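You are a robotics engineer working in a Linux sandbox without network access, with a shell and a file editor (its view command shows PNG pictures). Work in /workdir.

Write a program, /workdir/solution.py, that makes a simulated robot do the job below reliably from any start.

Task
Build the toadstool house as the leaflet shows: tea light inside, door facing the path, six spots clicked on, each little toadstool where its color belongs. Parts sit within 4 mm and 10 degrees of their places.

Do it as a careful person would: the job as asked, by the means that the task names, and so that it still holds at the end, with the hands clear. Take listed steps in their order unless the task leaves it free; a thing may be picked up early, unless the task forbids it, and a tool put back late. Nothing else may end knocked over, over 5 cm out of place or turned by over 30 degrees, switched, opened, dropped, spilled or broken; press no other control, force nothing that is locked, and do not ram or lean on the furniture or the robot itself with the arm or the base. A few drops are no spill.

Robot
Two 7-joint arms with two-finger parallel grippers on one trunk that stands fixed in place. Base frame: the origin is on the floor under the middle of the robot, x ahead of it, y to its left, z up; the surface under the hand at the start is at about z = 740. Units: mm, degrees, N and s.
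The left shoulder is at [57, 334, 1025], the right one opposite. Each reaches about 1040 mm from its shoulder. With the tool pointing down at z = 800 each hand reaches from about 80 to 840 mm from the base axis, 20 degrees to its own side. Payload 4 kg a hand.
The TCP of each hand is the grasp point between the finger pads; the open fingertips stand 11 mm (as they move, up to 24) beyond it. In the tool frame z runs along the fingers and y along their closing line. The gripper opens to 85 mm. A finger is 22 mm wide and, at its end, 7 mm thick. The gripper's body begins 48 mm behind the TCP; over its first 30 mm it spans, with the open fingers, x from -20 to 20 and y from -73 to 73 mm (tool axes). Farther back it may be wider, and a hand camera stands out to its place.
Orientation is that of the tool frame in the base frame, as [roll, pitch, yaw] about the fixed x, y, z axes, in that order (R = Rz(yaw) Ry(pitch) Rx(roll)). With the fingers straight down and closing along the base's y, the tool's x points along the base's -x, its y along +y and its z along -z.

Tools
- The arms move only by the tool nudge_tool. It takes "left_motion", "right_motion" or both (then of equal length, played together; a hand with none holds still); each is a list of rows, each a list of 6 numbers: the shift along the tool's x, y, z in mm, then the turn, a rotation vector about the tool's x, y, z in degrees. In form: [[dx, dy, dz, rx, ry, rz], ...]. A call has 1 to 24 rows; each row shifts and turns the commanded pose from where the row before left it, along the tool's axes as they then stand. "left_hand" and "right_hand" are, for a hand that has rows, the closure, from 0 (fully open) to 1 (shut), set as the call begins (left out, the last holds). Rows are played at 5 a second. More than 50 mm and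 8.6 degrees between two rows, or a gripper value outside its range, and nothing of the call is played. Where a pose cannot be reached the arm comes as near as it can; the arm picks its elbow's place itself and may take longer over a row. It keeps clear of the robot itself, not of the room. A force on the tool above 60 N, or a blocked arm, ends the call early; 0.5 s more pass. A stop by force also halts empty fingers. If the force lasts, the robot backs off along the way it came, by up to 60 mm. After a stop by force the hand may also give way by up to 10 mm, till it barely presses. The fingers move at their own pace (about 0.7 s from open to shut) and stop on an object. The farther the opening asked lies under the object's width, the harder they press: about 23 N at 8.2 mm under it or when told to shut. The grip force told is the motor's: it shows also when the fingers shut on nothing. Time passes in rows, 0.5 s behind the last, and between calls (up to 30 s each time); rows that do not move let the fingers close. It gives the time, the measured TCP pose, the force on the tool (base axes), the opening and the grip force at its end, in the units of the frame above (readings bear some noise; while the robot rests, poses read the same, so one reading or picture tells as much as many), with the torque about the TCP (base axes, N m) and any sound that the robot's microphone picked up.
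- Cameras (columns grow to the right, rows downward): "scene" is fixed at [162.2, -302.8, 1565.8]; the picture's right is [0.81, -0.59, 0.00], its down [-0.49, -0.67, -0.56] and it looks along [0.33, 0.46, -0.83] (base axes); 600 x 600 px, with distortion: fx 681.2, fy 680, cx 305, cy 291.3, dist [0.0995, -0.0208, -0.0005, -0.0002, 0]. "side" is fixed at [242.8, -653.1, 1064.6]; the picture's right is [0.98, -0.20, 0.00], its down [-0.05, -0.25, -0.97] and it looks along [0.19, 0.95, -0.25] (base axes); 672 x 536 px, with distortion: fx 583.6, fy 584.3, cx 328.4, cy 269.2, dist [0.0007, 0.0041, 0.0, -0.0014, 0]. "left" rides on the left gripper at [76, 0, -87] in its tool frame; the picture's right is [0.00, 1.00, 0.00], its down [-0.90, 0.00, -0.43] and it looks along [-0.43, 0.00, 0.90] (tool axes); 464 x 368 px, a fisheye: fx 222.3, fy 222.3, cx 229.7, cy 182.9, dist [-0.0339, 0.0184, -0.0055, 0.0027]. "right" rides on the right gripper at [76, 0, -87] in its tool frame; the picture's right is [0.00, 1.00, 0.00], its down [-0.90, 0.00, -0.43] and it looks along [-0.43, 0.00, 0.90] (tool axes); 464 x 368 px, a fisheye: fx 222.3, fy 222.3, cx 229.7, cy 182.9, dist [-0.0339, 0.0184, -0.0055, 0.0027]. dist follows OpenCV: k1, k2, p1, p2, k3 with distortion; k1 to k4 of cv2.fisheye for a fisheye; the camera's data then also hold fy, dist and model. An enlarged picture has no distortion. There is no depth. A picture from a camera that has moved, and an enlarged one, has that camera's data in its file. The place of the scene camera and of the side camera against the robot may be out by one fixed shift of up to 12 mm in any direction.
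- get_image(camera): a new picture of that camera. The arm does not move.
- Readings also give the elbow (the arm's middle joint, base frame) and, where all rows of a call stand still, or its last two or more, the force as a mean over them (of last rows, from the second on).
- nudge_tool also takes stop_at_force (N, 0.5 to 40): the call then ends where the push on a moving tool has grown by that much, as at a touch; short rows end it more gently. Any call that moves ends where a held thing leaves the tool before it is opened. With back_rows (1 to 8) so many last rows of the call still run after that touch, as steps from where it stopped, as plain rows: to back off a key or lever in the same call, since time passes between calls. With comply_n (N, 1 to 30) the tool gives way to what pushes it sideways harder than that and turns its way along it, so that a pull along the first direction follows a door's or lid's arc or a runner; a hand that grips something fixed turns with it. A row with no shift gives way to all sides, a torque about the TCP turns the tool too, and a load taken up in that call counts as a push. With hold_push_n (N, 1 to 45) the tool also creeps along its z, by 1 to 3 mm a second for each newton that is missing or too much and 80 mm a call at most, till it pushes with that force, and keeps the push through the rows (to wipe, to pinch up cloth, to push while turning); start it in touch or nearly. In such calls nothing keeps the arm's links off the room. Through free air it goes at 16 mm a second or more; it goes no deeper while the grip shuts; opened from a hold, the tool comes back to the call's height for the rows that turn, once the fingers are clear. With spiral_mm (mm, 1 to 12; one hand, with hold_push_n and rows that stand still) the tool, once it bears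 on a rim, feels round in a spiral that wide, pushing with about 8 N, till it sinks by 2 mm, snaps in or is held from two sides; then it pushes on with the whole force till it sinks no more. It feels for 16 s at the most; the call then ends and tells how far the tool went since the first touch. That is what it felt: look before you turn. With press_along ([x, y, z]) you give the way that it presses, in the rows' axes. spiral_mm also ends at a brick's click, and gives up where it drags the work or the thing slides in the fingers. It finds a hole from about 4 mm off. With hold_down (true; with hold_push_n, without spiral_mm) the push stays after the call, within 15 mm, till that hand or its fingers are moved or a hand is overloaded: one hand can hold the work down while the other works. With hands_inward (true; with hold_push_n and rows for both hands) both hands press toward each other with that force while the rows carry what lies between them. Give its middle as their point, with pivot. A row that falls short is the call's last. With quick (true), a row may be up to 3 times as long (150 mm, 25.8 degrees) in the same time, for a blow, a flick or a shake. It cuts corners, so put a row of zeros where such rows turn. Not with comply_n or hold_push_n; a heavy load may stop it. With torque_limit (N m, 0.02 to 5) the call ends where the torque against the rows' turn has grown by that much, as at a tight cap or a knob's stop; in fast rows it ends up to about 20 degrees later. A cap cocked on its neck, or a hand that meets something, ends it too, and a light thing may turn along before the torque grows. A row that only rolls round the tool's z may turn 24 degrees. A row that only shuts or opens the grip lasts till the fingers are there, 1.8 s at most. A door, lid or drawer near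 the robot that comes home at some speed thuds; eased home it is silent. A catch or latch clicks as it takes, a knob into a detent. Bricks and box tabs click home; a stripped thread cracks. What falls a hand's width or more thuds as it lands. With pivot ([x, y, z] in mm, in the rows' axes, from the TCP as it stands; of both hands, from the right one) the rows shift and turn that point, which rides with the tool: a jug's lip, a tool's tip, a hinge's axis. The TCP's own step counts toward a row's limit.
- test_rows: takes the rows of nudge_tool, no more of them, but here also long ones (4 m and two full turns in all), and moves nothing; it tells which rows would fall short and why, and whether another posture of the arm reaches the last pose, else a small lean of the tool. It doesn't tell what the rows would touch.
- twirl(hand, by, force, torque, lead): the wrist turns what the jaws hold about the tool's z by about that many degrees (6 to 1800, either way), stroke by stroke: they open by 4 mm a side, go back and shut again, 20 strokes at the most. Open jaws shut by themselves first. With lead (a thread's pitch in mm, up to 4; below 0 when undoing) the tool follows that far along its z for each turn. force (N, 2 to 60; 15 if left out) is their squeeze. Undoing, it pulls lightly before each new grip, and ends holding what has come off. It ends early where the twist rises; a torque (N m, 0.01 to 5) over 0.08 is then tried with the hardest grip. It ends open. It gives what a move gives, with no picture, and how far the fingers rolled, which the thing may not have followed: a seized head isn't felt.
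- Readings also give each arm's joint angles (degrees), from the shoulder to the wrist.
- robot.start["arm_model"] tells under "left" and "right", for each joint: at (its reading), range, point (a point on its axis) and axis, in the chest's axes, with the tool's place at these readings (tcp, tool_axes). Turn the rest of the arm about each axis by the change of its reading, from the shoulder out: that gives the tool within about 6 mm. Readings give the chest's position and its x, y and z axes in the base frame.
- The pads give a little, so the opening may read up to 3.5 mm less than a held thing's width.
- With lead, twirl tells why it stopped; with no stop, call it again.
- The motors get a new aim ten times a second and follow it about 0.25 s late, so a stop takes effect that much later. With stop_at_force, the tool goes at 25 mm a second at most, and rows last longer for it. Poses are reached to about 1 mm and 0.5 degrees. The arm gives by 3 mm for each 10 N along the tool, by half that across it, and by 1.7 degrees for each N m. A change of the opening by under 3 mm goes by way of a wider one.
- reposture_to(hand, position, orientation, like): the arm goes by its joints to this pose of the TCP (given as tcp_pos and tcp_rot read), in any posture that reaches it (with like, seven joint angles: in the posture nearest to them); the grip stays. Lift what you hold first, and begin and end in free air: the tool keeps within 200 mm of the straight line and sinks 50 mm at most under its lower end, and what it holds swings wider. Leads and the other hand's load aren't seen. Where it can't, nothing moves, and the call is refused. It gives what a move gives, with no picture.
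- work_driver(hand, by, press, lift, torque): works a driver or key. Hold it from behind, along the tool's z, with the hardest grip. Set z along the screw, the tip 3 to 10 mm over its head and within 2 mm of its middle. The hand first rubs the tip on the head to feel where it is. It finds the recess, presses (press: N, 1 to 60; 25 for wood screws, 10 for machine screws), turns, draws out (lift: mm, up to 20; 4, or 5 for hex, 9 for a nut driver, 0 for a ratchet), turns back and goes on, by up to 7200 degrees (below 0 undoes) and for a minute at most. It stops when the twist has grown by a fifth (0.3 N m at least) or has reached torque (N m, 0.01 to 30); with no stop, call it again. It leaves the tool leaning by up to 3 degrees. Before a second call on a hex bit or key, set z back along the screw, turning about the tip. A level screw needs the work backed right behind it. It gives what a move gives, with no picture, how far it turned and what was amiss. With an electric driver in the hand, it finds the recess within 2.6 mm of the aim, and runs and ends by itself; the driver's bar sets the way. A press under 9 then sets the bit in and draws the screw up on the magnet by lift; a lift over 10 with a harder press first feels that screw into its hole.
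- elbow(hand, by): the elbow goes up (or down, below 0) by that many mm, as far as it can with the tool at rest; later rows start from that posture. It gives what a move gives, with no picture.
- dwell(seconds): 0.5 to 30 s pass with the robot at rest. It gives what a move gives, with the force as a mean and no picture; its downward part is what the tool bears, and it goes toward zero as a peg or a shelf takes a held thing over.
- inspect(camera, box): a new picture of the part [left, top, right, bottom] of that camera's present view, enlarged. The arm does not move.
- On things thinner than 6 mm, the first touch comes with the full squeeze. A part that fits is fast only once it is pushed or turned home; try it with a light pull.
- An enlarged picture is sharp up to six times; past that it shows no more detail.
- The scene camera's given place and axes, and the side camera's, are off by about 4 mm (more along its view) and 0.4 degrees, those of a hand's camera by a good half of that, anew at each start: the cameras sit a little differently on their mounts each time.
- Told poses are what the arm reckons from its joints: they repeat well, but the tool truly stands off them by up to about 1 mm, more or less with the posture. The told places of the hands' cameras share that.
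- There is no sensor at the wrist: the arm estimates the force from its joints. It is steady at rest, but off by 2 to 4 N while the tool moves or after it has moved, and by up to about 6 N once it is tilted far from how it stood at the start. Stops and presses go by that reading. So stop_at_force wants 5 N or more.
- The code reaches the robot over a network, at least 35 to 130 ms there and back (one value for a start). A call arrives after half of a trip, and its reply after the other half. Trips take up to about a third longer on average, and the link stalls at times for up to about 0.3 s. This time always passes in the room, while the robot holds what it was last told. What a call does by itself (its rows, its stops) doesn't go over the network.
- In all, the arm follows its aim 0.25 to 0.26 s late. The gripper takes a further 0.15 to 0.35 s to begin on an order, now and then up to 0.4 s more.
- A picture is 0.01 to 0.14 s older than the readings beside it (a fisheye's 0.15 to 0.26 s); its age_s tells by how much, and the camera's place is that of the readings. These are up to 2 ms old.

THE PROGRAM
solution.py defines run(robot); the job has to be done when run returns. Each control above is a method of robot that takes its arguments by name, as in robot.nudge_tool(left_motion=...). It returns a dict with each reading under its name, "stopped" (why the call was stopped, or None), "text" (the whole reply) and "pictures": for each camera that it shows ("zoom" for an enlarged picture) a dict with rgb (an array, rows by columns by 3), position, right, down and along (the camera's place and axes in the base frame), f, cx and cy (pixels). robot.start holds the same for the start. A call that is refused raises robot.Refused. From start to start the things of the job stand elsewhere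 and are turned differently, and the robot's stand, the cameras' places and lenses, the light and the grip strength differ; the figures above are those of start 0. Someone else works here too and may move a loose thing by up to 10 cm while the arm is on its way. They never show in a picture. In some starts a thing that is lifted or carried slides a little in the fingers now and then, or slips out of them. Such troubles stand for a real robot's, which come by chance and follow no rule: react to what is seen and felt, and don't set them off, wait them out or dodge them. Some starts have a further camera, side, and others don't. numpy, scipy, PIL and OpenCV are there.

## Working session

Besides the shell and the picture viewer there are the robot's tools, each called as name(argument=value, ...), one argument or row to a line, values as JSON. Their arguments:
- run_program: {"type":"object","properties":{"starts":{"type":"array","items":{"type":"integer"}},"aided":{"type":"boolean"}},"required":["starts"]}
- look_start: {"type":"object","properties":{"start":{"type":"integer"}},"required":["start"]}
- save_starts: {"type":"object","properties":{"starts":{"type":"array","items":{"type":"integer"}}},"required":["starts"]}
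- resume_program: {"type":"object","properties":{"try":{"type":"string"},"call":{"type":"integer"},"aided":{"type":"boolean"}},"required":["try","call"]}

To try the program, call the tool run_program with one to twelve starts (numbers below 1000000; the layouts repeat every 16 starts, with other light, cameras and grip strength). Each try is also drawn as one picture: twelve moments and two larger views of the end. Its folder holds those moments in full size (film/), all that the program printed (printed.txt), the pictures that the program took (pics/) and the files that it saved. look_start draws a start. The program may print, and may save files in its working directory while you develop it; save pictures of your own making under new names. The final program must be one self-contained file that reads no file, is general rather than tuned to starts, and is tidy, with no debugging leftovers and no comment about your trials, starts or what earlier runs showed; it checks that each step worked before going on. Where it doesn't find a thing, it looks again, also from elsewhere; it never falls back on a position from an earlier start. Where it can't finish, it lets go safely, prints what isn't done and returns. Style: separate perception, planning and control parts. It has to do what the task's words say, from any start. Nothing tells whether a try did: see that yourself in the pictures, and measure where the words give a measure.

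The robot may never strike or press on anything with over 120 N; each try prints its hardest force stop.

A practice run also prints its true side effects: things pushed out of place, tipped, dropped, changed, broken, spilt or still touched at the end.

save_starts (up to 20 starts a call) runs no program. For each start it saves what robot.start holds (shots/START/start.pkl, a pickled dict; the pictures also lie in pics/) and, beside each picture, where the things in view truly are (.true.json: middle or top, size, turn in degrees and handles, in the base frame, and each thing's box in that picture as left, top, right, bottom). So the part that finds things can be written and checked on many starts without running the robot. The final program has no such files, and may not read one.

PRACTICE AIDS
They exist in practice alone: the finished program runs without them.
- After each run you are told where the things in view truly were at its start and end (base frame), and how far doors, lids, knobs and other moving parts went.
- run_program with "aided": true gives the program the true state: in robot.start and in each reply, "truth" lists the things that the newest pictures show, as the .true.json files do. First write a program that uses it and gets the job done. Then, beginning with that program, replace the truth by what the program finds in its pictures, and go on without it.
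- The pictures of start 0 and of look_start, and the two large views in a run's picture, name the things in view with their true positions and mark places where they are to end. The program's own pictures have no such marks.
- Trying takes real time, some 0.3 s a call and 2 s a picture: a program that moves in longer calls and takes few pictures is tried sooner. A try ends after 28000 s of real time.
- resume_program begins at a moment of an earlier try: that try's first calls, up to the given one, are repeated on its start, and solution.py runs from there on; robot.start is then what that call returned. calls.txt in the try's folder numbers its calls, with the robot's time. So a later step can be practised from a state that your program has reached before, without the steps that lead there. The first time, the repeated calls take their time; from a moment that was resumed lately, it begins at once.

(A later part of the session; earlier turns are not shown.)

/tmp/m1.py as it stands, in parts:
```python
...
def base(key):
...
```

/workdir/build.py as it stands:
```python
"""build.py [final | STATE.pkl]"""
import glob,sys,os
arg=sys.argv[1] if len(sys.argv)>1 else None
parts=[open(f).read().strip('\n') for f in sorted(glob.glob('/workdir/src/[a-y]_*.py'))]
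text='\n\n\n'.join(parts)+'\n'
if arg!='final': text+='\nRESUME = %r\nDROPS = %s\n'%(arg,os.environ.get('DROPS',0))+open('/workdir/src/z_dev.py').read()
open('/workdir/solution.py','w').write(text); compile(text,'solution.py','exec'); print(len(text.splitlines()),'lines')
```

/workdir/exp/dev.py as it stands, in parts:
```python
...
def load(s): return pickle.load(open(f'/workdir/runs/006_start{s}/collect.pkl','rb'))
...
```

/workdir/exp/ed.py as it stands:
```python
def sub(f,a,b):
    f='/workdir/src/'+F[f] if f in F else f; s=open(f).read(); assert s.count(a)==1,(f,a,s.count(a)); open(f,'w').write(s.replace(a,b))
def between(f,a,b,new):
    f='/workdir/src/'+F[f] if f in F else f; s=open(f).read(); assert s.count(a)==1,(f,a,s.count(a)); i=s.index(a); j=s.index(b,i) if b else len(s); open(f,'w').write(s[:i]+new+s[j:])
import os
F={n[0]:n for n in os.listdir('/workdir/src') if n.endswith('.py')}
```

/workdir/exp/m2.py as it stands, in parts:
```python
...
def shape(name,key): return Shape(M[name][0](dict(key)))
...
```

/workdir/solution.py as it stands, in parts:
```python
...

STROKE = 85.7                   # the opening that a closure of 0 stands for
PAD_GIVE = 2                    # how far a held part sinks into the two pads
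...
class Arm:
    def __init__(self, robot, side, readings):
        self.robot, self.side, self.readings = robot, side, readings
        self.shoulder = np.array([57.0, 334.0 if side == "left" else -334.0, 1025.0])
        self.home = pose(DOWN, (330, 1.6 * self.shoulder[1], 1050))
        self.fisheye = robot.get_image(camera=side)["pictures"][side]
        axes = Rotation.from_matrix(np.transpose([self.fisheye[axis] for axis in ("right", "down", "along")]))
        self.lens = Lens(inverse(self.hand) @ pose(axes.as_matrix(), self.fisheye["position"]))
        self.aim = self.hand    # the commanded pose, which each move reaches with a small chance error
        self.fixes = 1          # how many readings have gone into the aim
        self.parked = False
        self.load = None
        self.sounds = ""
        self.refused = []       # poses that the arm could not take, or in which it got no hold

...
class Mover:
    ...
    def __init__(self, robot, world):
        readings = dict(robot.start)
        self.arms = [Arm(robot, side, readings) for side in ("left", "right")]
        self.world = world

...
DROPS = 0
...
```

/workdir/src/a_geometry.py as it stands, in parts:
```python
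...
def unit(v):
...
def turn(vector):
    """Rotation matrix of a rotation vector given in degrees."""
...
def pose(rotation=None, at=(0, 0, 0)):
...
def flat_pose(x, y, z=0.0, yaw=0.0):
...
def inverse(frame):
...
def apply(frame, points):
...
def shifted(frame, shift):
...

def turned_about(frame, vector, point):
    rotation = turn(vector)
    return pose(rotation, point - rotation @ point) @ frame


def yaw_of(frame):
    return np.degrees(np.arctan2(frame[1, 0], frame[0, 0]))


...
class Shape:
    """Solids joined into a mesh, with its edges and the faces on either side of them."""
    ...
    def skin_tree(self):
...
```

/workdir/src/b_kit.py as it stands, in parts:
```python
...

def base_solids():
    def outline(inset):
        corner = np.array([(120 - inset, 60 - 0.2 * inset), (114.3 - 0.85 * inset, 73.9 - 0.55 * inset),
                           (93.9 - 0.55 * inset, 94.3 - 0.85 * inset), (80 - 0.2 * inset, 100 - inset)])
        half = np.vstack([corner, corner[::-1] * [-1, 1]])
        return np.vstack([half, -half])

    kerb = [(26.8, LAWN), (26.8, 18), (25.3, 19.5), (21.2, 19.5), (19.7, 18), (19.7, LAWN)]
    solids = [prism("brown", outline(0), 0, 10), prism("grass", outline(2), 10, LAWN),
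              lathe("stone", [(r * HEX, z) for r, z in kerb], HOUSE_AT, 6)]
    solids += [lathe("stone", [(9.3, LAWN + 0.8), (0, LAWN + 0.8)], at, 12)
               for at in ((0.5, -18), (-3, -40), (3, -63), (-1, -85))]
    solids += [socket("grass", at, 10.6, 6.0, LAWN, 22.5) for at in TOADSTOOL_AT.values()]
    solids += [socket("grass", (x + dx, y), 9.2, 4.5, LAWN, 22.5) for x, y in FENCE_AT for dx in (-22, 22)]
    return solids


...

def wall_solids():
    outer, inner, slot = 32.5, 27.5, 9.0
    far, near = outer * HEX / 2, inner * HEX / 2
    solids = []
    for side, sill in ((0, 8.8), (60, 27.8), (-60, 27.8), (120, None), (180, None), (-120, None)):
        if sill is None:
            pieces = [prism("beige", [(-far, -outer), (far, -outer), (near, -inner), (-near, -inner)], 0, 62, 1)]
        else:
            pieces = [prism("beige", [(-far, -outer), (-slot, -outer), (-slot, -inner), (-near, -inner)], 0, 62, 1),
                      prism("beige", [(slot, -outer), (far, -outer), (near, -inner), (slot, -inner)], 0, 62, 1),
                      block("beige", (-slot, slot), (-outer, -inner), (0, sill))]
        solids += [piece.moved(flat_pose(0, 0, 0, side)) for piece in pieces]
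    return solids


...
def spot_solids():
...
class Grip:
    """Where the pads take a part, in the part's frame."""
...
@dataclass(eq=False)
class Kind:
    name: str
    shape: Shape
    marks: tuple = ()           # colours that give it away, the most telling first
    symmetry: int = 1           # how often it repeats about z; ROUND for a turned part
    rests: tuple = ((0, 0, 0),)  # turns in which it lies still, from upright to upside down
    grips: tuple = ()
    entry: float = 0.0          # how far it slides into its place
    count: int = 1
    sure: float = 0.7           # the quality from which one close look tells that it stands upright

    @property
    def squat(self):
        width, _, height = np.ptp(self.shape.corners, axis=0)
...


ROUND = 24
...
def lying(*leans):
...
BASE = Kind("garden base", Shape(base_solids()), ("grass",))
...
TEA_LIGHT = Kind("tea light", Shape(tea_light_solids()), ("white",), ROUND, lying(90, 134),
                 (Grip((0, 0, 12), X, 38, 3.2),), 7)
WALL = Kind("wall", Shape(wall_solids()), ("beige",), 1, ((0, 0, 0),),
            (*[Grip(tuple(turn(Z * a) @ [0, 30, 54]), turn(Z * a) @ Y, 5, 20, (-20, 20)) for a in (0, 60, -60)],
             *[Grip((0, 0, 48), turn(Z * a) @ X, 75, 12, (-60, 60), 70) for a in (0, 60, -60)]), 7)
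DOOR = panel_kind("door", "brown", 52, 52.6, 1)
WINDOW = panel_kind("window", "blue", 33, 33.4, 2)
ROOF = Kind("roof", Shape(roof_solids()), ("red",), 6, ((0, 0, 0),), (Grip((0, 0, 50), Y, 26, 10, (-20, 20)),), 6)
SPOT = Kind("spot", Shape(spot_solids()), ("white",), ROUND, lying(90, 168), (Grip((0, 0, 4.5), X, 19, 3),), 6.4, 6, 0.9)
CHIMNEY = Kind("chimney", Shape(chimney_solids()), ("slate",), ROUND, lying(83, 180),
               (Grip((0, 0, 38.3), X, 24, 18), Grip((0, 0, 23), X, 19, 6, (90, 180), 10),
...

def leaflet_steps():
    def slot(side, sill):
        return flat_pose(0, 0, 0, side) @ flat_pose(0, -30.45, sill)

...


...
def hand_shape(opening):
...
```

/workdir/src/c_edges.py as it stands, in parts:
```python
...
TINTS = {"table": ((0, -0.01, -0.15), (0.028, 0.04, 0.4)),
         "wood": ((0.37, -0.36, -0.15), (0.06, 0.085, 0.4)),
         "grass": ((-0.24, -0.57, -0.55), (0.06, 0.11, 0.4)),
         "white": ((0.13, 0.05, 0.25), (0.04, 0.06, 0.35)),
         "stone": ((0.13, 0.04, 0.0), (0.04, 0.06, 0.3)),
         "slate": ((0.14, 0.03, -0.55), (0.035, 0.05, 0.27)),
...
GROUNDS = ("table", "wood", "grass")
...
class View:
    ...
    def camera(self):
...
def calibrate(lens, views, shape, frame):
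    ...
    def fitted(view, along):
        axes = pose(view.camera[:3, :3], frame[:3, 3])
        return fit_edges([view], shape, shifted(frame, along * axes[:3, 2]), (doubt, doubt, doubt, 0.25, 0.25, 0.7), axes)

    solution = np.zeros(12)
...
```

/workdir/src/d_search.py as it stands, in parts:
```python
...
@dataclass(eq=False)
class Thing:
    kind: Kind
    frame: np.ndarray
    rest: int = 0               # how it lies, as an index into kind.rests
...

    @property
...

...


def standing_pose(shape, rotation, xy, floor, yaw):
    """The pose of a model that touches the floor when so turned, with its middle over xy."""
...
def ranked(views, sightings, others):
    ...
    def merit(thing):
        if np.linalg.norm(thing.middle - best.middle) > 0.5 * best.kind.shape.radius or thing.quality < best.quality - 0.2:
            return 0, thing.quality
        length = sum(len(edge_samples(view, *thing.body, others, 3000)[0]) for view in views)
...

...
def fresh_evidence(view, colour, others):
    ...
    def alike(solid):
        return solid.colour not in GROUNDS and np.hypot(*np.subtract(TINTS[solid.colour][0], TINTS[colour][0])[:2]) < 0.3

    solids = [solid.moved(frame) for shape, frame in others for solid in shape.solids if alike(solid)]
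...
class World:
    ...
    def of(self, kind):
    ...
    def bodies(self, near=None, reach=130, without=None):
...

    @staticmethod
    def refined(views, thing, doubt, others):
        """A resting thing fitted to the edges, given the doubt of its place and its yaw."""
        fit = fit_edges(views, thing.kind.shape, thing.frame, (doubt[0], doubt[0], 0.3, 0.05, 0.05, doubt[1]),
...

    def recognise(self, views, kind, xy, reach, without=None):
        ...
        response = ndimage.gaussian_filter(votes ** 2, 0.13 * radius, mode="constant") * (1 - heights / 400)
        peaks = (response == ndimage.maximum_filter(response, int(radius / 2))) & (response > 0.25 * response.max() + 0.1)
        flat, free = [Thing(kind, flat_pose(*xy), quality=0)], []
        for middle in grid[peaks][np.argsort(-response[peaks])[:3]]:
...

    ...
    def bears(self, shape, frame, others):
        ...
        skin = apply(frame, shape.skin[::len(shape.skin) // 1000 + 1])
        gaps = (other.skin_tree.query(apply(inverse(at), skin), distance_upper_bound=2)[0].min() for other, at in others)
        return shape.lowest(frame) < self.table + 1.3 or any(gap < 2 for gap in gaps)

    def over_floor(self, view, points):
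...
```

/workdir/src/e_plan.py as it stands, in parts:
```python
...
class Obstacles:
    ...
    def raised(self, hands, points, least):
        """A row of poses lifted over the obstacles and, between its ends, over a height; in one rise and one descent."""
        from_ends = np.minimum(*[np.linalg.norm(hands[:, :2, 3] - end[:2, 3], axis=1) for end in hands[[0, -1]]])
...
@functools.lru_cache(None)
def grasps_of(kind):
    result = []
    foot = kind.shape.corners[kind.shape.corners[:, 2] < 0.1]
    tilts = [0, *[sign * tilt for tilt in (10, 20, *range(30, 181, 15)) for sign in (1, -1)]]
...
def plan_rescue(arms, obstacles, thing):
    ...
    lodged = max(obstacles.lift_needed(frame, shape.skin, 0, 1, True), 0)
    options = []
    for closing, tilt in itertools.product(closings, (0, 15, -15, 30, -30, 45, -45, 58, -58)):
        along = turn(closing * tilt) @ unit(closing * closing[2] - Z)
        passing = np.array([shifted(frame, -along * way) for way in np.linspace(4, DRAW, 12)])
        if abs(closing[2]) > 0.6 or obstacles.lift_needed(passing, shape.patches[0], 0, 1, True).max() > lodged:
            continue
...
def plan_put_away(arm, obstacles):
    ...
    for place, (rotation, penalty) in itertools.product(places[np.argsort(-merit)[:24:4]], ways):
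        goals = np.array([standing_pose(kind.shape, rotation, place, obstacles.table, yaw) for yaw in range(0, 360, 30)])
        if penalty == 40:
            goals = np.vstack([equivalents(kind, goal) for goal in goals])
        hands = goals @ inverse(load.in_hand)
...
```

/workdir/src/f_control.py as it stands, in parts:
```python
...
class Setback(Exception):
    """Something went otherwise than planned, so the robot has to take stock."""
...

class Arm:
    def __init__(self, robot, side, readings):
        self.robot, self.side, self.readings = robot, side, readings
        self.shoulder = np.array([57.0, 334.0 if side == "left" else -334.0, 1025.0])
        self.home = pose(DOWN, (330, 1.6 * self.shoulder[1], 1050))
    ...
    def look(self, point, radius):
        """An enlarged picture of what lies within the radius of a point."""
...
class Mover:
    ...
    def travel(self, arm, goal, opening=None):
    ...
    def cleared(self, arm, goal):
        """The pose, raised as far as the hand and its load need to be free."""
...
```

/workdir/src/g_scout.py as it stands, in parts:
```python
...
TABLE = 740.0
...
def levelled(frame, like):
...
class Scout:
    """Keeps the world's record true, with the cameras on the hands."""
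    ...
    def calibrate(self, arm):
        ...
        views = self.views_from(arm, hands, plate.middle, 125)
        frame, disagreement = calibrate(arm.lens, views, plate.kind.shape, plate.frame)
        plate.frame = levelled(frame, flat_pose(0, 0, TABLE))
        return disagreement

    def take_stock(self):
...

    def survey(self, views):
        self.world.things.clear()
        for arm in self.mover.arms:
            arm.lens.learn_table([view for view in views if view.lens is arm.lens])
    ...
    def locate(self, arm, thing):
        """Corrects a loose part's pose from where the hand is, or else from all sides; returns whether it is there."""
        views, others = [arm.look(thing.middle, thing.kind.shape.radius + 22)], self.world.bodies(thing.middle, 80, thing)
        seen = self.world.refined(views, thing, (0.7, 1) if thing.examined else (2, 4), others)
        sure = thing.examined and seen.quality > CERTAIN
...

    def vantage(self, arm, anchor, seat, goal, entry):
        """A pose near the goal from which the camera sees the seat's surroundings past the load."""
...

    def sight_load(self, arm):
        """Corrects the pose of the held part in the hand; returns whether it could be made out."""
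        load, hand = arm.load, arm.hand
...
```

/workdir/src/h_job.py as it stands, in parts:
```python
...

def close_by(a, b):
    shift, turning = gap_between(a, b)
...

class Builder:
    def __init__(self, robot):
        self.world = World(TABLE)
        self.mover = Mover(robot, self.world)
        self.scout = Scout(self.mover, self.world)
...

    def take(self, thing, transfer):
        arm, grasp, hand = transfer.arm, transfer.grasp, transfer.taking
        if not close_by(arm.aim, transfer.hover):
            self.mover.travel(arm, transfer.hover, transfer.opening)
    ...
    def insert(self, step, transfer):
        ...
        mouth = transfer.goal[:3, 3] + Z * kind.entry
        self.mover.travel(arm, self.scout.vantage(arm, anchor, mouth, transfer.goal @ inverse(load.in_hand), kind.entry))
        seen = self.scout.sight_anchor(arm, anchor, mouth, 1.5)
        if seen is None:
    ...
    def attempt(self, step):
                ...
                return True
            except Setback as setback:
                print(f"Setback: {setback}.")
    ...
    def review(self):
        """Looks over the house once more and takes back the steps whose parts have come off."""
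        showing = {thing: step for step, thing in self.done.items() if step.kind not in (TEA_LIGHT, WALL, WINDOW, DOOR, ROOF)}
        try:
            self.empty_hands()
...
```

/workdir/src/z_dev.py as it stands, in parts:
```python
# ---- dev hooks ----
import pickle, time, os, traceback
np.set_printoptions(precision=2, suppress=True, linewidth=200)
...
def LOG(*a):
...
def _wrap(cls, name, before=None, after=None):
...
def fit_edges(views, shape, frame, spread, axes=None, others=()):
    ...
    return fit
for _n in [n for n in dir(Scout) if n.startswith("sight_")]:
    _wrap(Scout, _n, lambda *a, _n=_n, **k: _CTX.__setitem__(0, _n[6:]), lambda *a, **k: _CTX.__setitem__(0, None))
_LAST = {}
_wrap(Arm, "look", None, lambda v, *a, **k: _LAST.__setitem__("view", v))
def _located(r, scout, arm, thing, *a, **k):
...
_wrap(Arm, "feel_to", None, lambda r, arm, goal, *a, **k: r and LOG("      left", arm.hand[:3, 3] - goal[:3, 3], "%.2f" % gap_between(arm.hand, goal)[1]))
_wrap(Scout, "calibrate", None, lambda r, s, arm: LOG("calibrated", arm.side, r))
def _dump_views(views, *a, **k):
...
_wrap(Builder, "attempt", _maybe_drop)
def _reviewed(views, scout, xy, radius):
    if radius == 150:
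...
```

View /tmp/o.png

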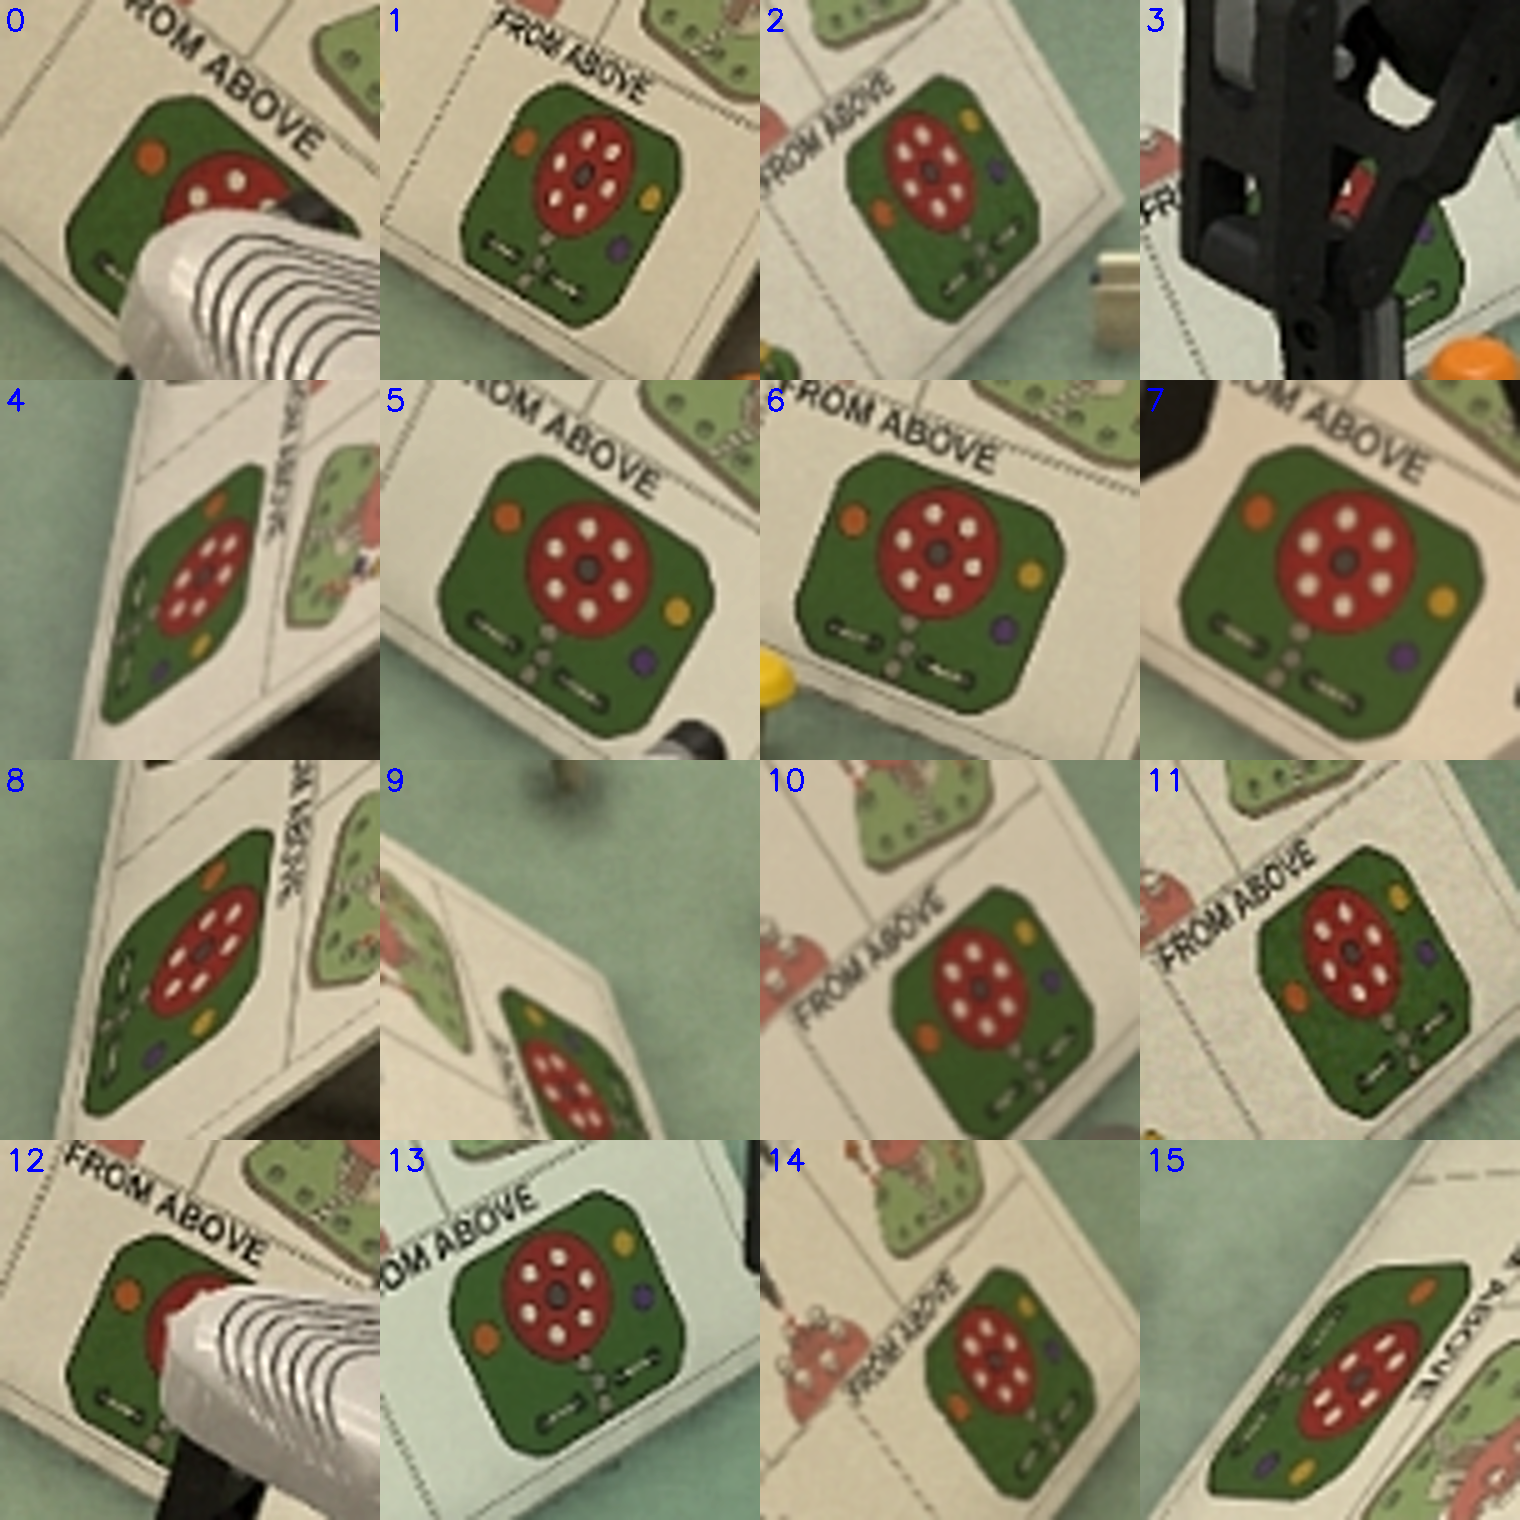

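```bash
cd /workdir; cat > /tmp/e.py <<'E'
exec(open('/workdir/exp/ed.py').read())
sub('f','''        self.shoulder = np.array([57.0, 334.0 if side == "left" else -334.0, 1025.0])
''','''        self.shoulder = readings["chest position"] + np.dot(SHOULDERS[side], readings["chest axes"])
''')
sub('f','''STROKE = 85.7 ''','''SHOULDERS = {"left": (57, 334, 0), "right": (57, -334, 0)}      # in the chest's frame
STROKE = 85.7 ''')
sub('f','''for side in ("left", "right")]''','''for side in SHOULDERS]''')
E
python3 /tmp/e.py; python3 build.py final; cat > exp/lint.py <<'E'
import ast,re,collections
src=open('/workdir/solution.py').read(); tree=ast.parse(src)
for n,l in enumerate(src.splitlines(),1):
    if len(l)>120 or l!=l.rstrip(): print(n,len(l),l.strip()[:70])
loads=collections.Counter()
for x in ast.walk(tree):
    if isinstance(x,ast.Name) and isinstance(x.ctx,ast.Load): loads[x.id]+=1
    if isinstance(x,ast.Attribute) and isinstance(x.ctx,ast.Load): loads[x.attr]+=1
for x in ast.walk(tree):
    if isinstance(x,(ast.FunctionDef,ast.ClassDef)) and not loads[x.name] and not x.name.startswith('__'): print('unused def',x.name)
    if isinstance(x,ast.Name) and isinstance(x.ctx,ast.Store) and not loads[x.id] and x.id!='_': print('unused name',x.id,x.lineno)
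    if isinstance(x,ast.Attribute) and isinstance(x.ctx,ast.Store) and not loads[x.attr]: print('unused attr',x.attr,x.lineno)
    if isinstance(x,ast.alias) and not loads[(x.asname or x.name)]: print('unused import',x.name)
    if isinstance(x,ast.FunctionDef):
        L={y.id for y in ast.walk(x) if isinstance(y,ast.Name) and isinstance(y.ctx,ast.Load)}
        for a in x.args.args:
            if a.arg not in L: print('unused arg',x.name,a.arg)
        for y in ast.walk(x):
            if isinstance(y,ast.Name) and isinstance(y.ctx,ast.Store) and y.id not in L and y.id!='_': print('unused local',x.name,y.id)
print([ (x.name,x.end_lineno-x.lineno+1) for x in ast.walk(tree) if isinstance(x,ast.FunctionDef) and x.end_lineno-x.lineno>30])
print([ x.name for x in ast.walk(tree) if isinstance(x,(ast.FunctionDef,ast.ClassDef)) and x.end_lineno-x.lineno>9 and not ast.get_docstring(x)])
E
python3 exp/lint.py
```

```text
2350 lines
387 121 SPOT = Kind("spot", Shape(spot_solids()), ("white",), ROUND, lying(90,
699 122 return fit_edges([view], shape, shifted(frame, along * axes[:3, 2]), (
820 123 if np.linalg.norm(thing.middle - best.middle) > 0.5 * best.kind.shape.
843 121 return solid.colour not in GROUNDS and np.hypot(*np.subtract(TINTS[sol
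1012 122 peaks = (response == ndimage.maximum_filter(response, int(radius / 2))
1037 121 gaps = (other.skin_tree.query(apply(inverse(at), skin), distance_upper
1315 121 """A row of poses lifted over the obstacles and, between its ends, ove
1597 121 goals = np.array([standing_pose(kind.shape, rotation, place, obstacles
1995 122 views, others = [arm.look(thing.middle, thing.kind.shape.radius + 22)]
2187 121 self.mover.travel(arm, self.scout.vantage(arm, anchor, mouth, transfer
2321 126 showing = {thing: step for step, thing in self.done.items() if step.ki
unused def turned_about
unused arg sight_load self
[('fit_edges', 46), ('poses_by_colour', 41), ('insert', 32)]
['base_solids', 'wall_solids', 'Kind', 'leaflet_steps', 'Thing', 'grasps_of', 'Arm', 'Builder', '__init__', '__init__', 'survey', 'take']
```

```bash
cd /workdir; grep -h "calibrated" runs/01[2-8]*/log.txt | awk '{print $4, substr($5,1,4)}' | sort | awk '{printf "%s ", ($1=="left"?"L":"R") $2} END {print ""}'; cat exp/sum.py; grep -l Traceback runs/*/log.txt
```

```text
L0.10 L0.10 L0.12 L0.13 L0.13 L0.14 L0.14 L0.14 L0.14 L0.15 L0.15 L0.15 L0.16 L0.16 L0.16 L0.16 L0.17 L0.17 L0.17 L0.17 L0.17 L0.18 L0.18 L0.18 L0.19 L0.19 L0.20 L0.20 L0.20 L0.20 L0.21 L0.22 L0.22 L0.23 L0.25 L0.28 L0.30 L0.30 L0.31 R0.15 R0.17 R0.17 R0.18 R0.18 R0.18 R0.18 R0.18 R0.18 R0.18 R0.19 R0.19 R0.19 R0.19 R0.20 R0.20 R0.20 R0.20 R0.21 R0.21 R0.21 R0.21 R0.22 R0.22 R0.22 R0.22 R0.22 R0.22 R0.23 R0.23 R0.23 R0.23 R0.25 R0.28 R0.30 R0.32 R0.32 R0.33 R0.34 
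"""sum.py RUN [from_step to_step] : condensed log"""
import sys,glob,re
for f in sorted(glob.glob(f'/workdir/runs/{sys.argv[1]}*/log.txt')):
    print('==',f.split('/')[-2]); out=''
    for l in open(f):
        w=l.split()
        if len(w)<3: continue
        if w[2]=='STEP': out+='\n%s %s %s:'%(w[1],w[3],w[4][:5])
        elif w[2]=='take': m=re.search(r'(left|right) cost (\d+) \(w(\d+) g(\d+) tilt (\S+)',l); out+=' %s%s t%s'%(m[1][0].upper(),m[2],m[5])+(' RESCUE' if 'RESCUE' in l else '')
        elif w[2]=='PRESS': out+=' P%s%.1f'%('+' if w[3]=='True' else '-',float(re.search(r'\[(.*)\]',l)[1].split()[2]))
        elif w[2]=='SETBACK': out+=' !%s %s'%(w[1],' '.join(w[3:]))
        elif w[2]=='ADOPTED': out+=' ADOPTED'
        elif w[2]=='DROP': out+=' DROP'
        elif w[2]=='SETDOWN': out+=' down'+w[3][0]
        elif w[2]=='Traceback': out+=' TRACEBACK'
        elif w[2]=='test': out+=' (test)'
        elif w[2]=='calibrated': out+=' cal %.2f'%float(w[4])
        elif w[2].startswith('fit'):
            if w[3]=='examine': q=re.search(r'examine (\S+).* q (\S+) rest (\d).* lean (\d+)',l); out+=' E#%s:%s,%s,l%s'%(w[2][3:],q[1][:4],q[2][1:],q[4])
            elif w[3]=='locate': q=re.search(r'(True|False) q (\S+) rest (\d)',l); out+=' q%s%s%s'%(q[2][1:],'' if q[3]=='0' else 'r'+q[3],'' if q[1]=='True' else 'X#'+w[2][3:])
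            else:
                m=re.search(r'sup (\S+) n (\d+) \[(.*?)\] \[(.*?)\]',l); s=float(m[1]); d=[float(x) for x in m[3].split()]; r=[float(x) for x in m[4].split()]
                nd=sum(x*x for x in d)**.5; nr=sum(x*x for x in r)**.5
                if (s<.68 and int(m[2])>=80) or nd>(2.2 if w[3]=='seated' else 1.6) or nr>3.5: out+=' [#%s %s %.2f d%.1f,%.1f,%.1f r%.0f,%.0f]'%(w[2][3:],w[3],s,*d,*r[:2])
        elif 'heard' in l and 'snap' not in l: out+=' <%s>'%re.search(r'heard: (.*?) (chain|$)',l)[1]
    print(out)
runs/008_start0/log.txt
runs/009_start0/log.txt
```

```bash
cd /workdir; cat > /tmp/e.py <<'E'
exec(open('/workdir/exp/ed.py').read())
between('a','def turned_about(','def yaw_of(','')
sub('b','''SPOT = Kind("spot", Shape(spot_solids()), ("white",), ROUND, lying(90, 168), (Grip((0, 0, 4.5), X, 19, 3),), 6.4, 6, 0.9)''',
'''SPOT = Kind("spot", Shape(spot_solids()), ("white",), ROUND, lying(90, 168), (Grip((0, 0, 4.5), X, 19, 3),), 6.4,
            count=6, sure=0.9)''')
sub('b','''class Kind:
''','''class Kind:
    """A sort of thing: how it looks, how it may lie and how it is taken."""
''')
sub('b','''def base_solids():
''','''def base_solids():
    """The garden with its kerb for the house, its path and its sockets."""
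''')
sub('b','''def wall_solids():
''','''def wall_solids():
    """A hexagonal tube with slots, open at the top, for the door and the two windows."""
''')
sub('b','''def leaflet_steps():
''','''def leaflet_steps():
    """The leaflet's steps in their order."""
''')
sub('c','''        return fit_edges([view], shape, shifted(frame, along * axes[:3, 2]), (doubt, doubt, doubt, 0.25, 0.25, 0.7), axes)
''','''        spread = (doubt, doubt, doubt, 0.25, 0.25, 0.7)
        return fit_edges([view], shape, shifted(frame, along * axes[:3, 2]), spread, axes)
''')
sub('d','''        if np.linalg.norm(thing.middle - best.middle) > 0.5 * best.kind.shape.radius or thing.quality < best.quality - 0.2:
''','''        elsewhere = np.linalg.norm(thing.middle - best.middle) > 0.5 * best.kind.shape.radius
        if elsewhere or thing.quality < best.quality - 0.2:
''')
sub('d','''        return solid.colour not in GROUNDS and np.hypot(*np.subtract(TINTS[solid.colour][0], TINTS[colour][0])[:2]) < 0.3
''','''        if solid.colour in GROUNDS:
            return False
        return np.hypot(*np.subtract(TINTS[solid.colour][0], TINTS[colour][0])[:2]) < 0.3
''')
sub('d','''        peaks = (response == ndimage.maximum_filter(response, int(radius / 2))) & (response > 0.25 * response.max() + 0.1)
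''','''        peaks = response == ndimage.maximum_filter(response, int(radius / 2))
        peaks &= response > 0.25 * response.max() + 0.1
''')
sub('d','''        gaps = (other.skin_tree.query(apply(inverse(at), skin), distance_upper_bound=2)[0].min() for other, at in others)
''','''        gaps = (other.skin_tree.query(apply(inverse(at), skin), distance_upper_bound=2)[0].min()
                for other, at in others)
''')
sub('d','''class Thing:
''','''class Thing:
    """Something of the kit that has been seen, and its pose."""
''')
sub('e','''        """A row of poses lifted over the obstacles and, between its ends, over a height; in one rise and one descent."""''',
'''        """A row of poses lifted, in one rise and one descent, over the obstacles and over a least height."""''')
sub('e','''        goals = np.array([standing_pose(kind.shape, rotation, place, obstacles.table, yaw) for yaw in range(0, 360, 30)])
''','''        goals = np.array([standing_pose(kind.shape, rotation, place, obstacles.table, yaw)
                          for yaw in range(0, 360, 30)])
''')
sub('e','''def grasps_of(kind):
''','''def grasps_of(kind):
    """A part's grips with every tilt, depth and offset of the hand."""
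''')
sub('f','''class Arm:
''','''class Arm:
    """One arm with its fingers and its camera."""

''')
sub('g','''        views, others = [arm.look(thing.middle, thing.kind.shape.radius + 22)], self.world.bodies(thing.middle, 80, thing)
''','''        views = [arm.look(thing.middle, thing.kind.shape.radius + 22)]
        others = self.world.bodies(thing.middle, 80, thing)
''')
sub('g','''    def sight_load(self, arm):
''','''    @staticmethod
    def sight_load(arm):
''')
sub('g','''        frame, disagreement = calibrate(arm.lens, views, plate.kind.shape, plate.frame)
        plate.frame = levelled(frame, flat_pose(0, 0, TABLE))
        return disagreement
''','''        if len(views) < 3:
            raise Setback(f"the {arm.side} camera could not be taken round the {plate.kind.name}")
        told = arm.lens.mount
        frame, disagreement = calibrate(arm.lens, views, plate.kind.shape, plate.frame)
        if disagreement > 0.8:
            arm.lens.mount = told
            raise Setback(f"the {arm.side} camera's views of the {plate.kind.name} disagree")
        plate.frame = levelled(frame, flat_pose(0, 0, TABLE))
''')
sub('g','''    def survey(self, views):
''','''    def survey(self, views):
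        """Finds the base and the rack, calibrates the cameras on them and then finds the parts."""
''')
sub('h','''        self.mover.travel(arm, self.scout.vantage(arm, anchor, mouth, transfer.goal @ inverse(load.in_hand), kind.entry))
''','''        self.mover.travel(arm, self.scout.vantage(arm, anchor, mouth, transfer.goal @ inverse(load.in_hand)))
''')
sub('g','''    def vantage(self, arm, anchor, seat, goal, entry):''','''    def vantage(self, arm, anchor, seat, goal):''')
sub('g','''        options = []
        for back in (0, 25, 50, 80, 110):
            hand = self.mover.cleared(arm, shifted(goal, Z * (entry + 22) - back * unit(goal[:3, 0] * (1, 1, 0))))
            screens = [(hand_shape(round(arm.width)), hand), (arm.load.thing.kind.shape, hand @ arm.load.in_hand)]
''','''        kind, options = arm.load.thing.kind, []
        for back in (0, 25, 50, 80, 110):
            hand = self.mover.cleared(arm, shifted(goal, Z * (kind.entry + 22) - back * unit(goal[:3, 0] * (1, 1, 0))))
            screens = [(hand_shape(round(arm.width)), hand), (kind.shape, hand @ arm.load.in_hand)]
''')
sub('h','''        showing = {thing: step for step, thing in self.done.items() if step.kind not in (TEA_LIGHT, WALL, WINDOW, DOOR, ROOF)}
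''','''        covered = (TEA_LIGHT, WALL, WINDOW, DOOR, ROOF)
        showing = {thing: step for step, thing in self.done.items() if step.kind not in covered}
''')
sub('h','''class Builder:
''','''class Builder:
    """Works through the leaflet, one part at a time."""

''')
sub('h','''    def take(self, thing, transfer):
''','''    def take(self, thing, transfer):
        """Grips a part, checks by the opening that it is between the pads and lifts it free."""
''')
sub('z','''_wrap(Scout, "calibrate", None, lambda r, s, arm: LOG("calibrated", arm.side, r))''','''_calibrate = calibrate
def calibrate(lens, *a):
    r = _calibrate(lens, *a); LOG("calibrated", "arm", r[1]); return r''')
sub('z','''for _n in [n for n in dir(Scout) if n.startswith("sight_")]:
    _wrap(Scout, _n, lambda *a, _n=_n, **k: _CTX.__setitem__(0, _n[6:]), lambda *a, **k: _CTX.__setitem__(0, None))
''','''for _n in [n for n in dir(Scout) if n.startswith("sight_")]:
    _wrap(Scout, _n, lambda *a, _n=_n, **k: _CTX.__setitem__(0, _n[6:]), lambda *a, **k: _CTX.__setitem__(0, None))
Scout.sight_load = staticmethod(Scout.sight_load)
''')
E
python3 /tmp/e.py; python3 build.py final; python3 exp/lint.py
```

```text
2373 lines
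[('fit_edges', 46), ('poses_by_colour', 41), ('insert', 32)]
['__init__', '__init__']
```

```bash
cd /workdir; cat > /tmp/e.py <<'E'
exec(open('/workdir/exp/ed.py').read())
sub('h','''def close_by(a, b):''','''# What a step may end with: the numerical routines too give up where the pictures show too little.
FAILURES = (Setback, ValueError, IndexError, cv2.error)


def close_by(a, b):''')
s=open('/workdir/src/h_job.py').read(); assert s.count('except Setback as setback')==3
open('/workdir/src/h_job.py','w').write(s.replace('except Setback as setback','except FAILURES as setback'))
sub('z','''def _reviewed(''','''def _maybe_shift(b, step, transfer):
    if DROPS and step is b.steps[0] and not _DROP.get("shifted") and _DROP["rng"].random() < 0.6:
        _DROP["shifted"] = True; base = b.world.of(BASE)[0]; d = turn(Z * _DROP["rng"].uniform(0, 360)) @ X * _DROP["rng"].uniform(4, 70)
        base.frame = shifted(base.frame, d); transfer.goal = shifted(transfer.goal, d); LOG("SETBACK record of the base shifted", d)
_wrap(Builder, "insert", _maybe_shift)
def print(*a, _p=print):
    _p(*a)
    if sys.exc_info()[0] and not issubclass(sys.exc_info()[0], Setback): LOG(traceback.format_exc())
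def _reviewed(''')
sub('z','import pickle, time,','import sys, pickle, time,')
E
python3 /tmp/e.py; DROPS=0.3 python3 build.py
```

```text
2524 lines
```

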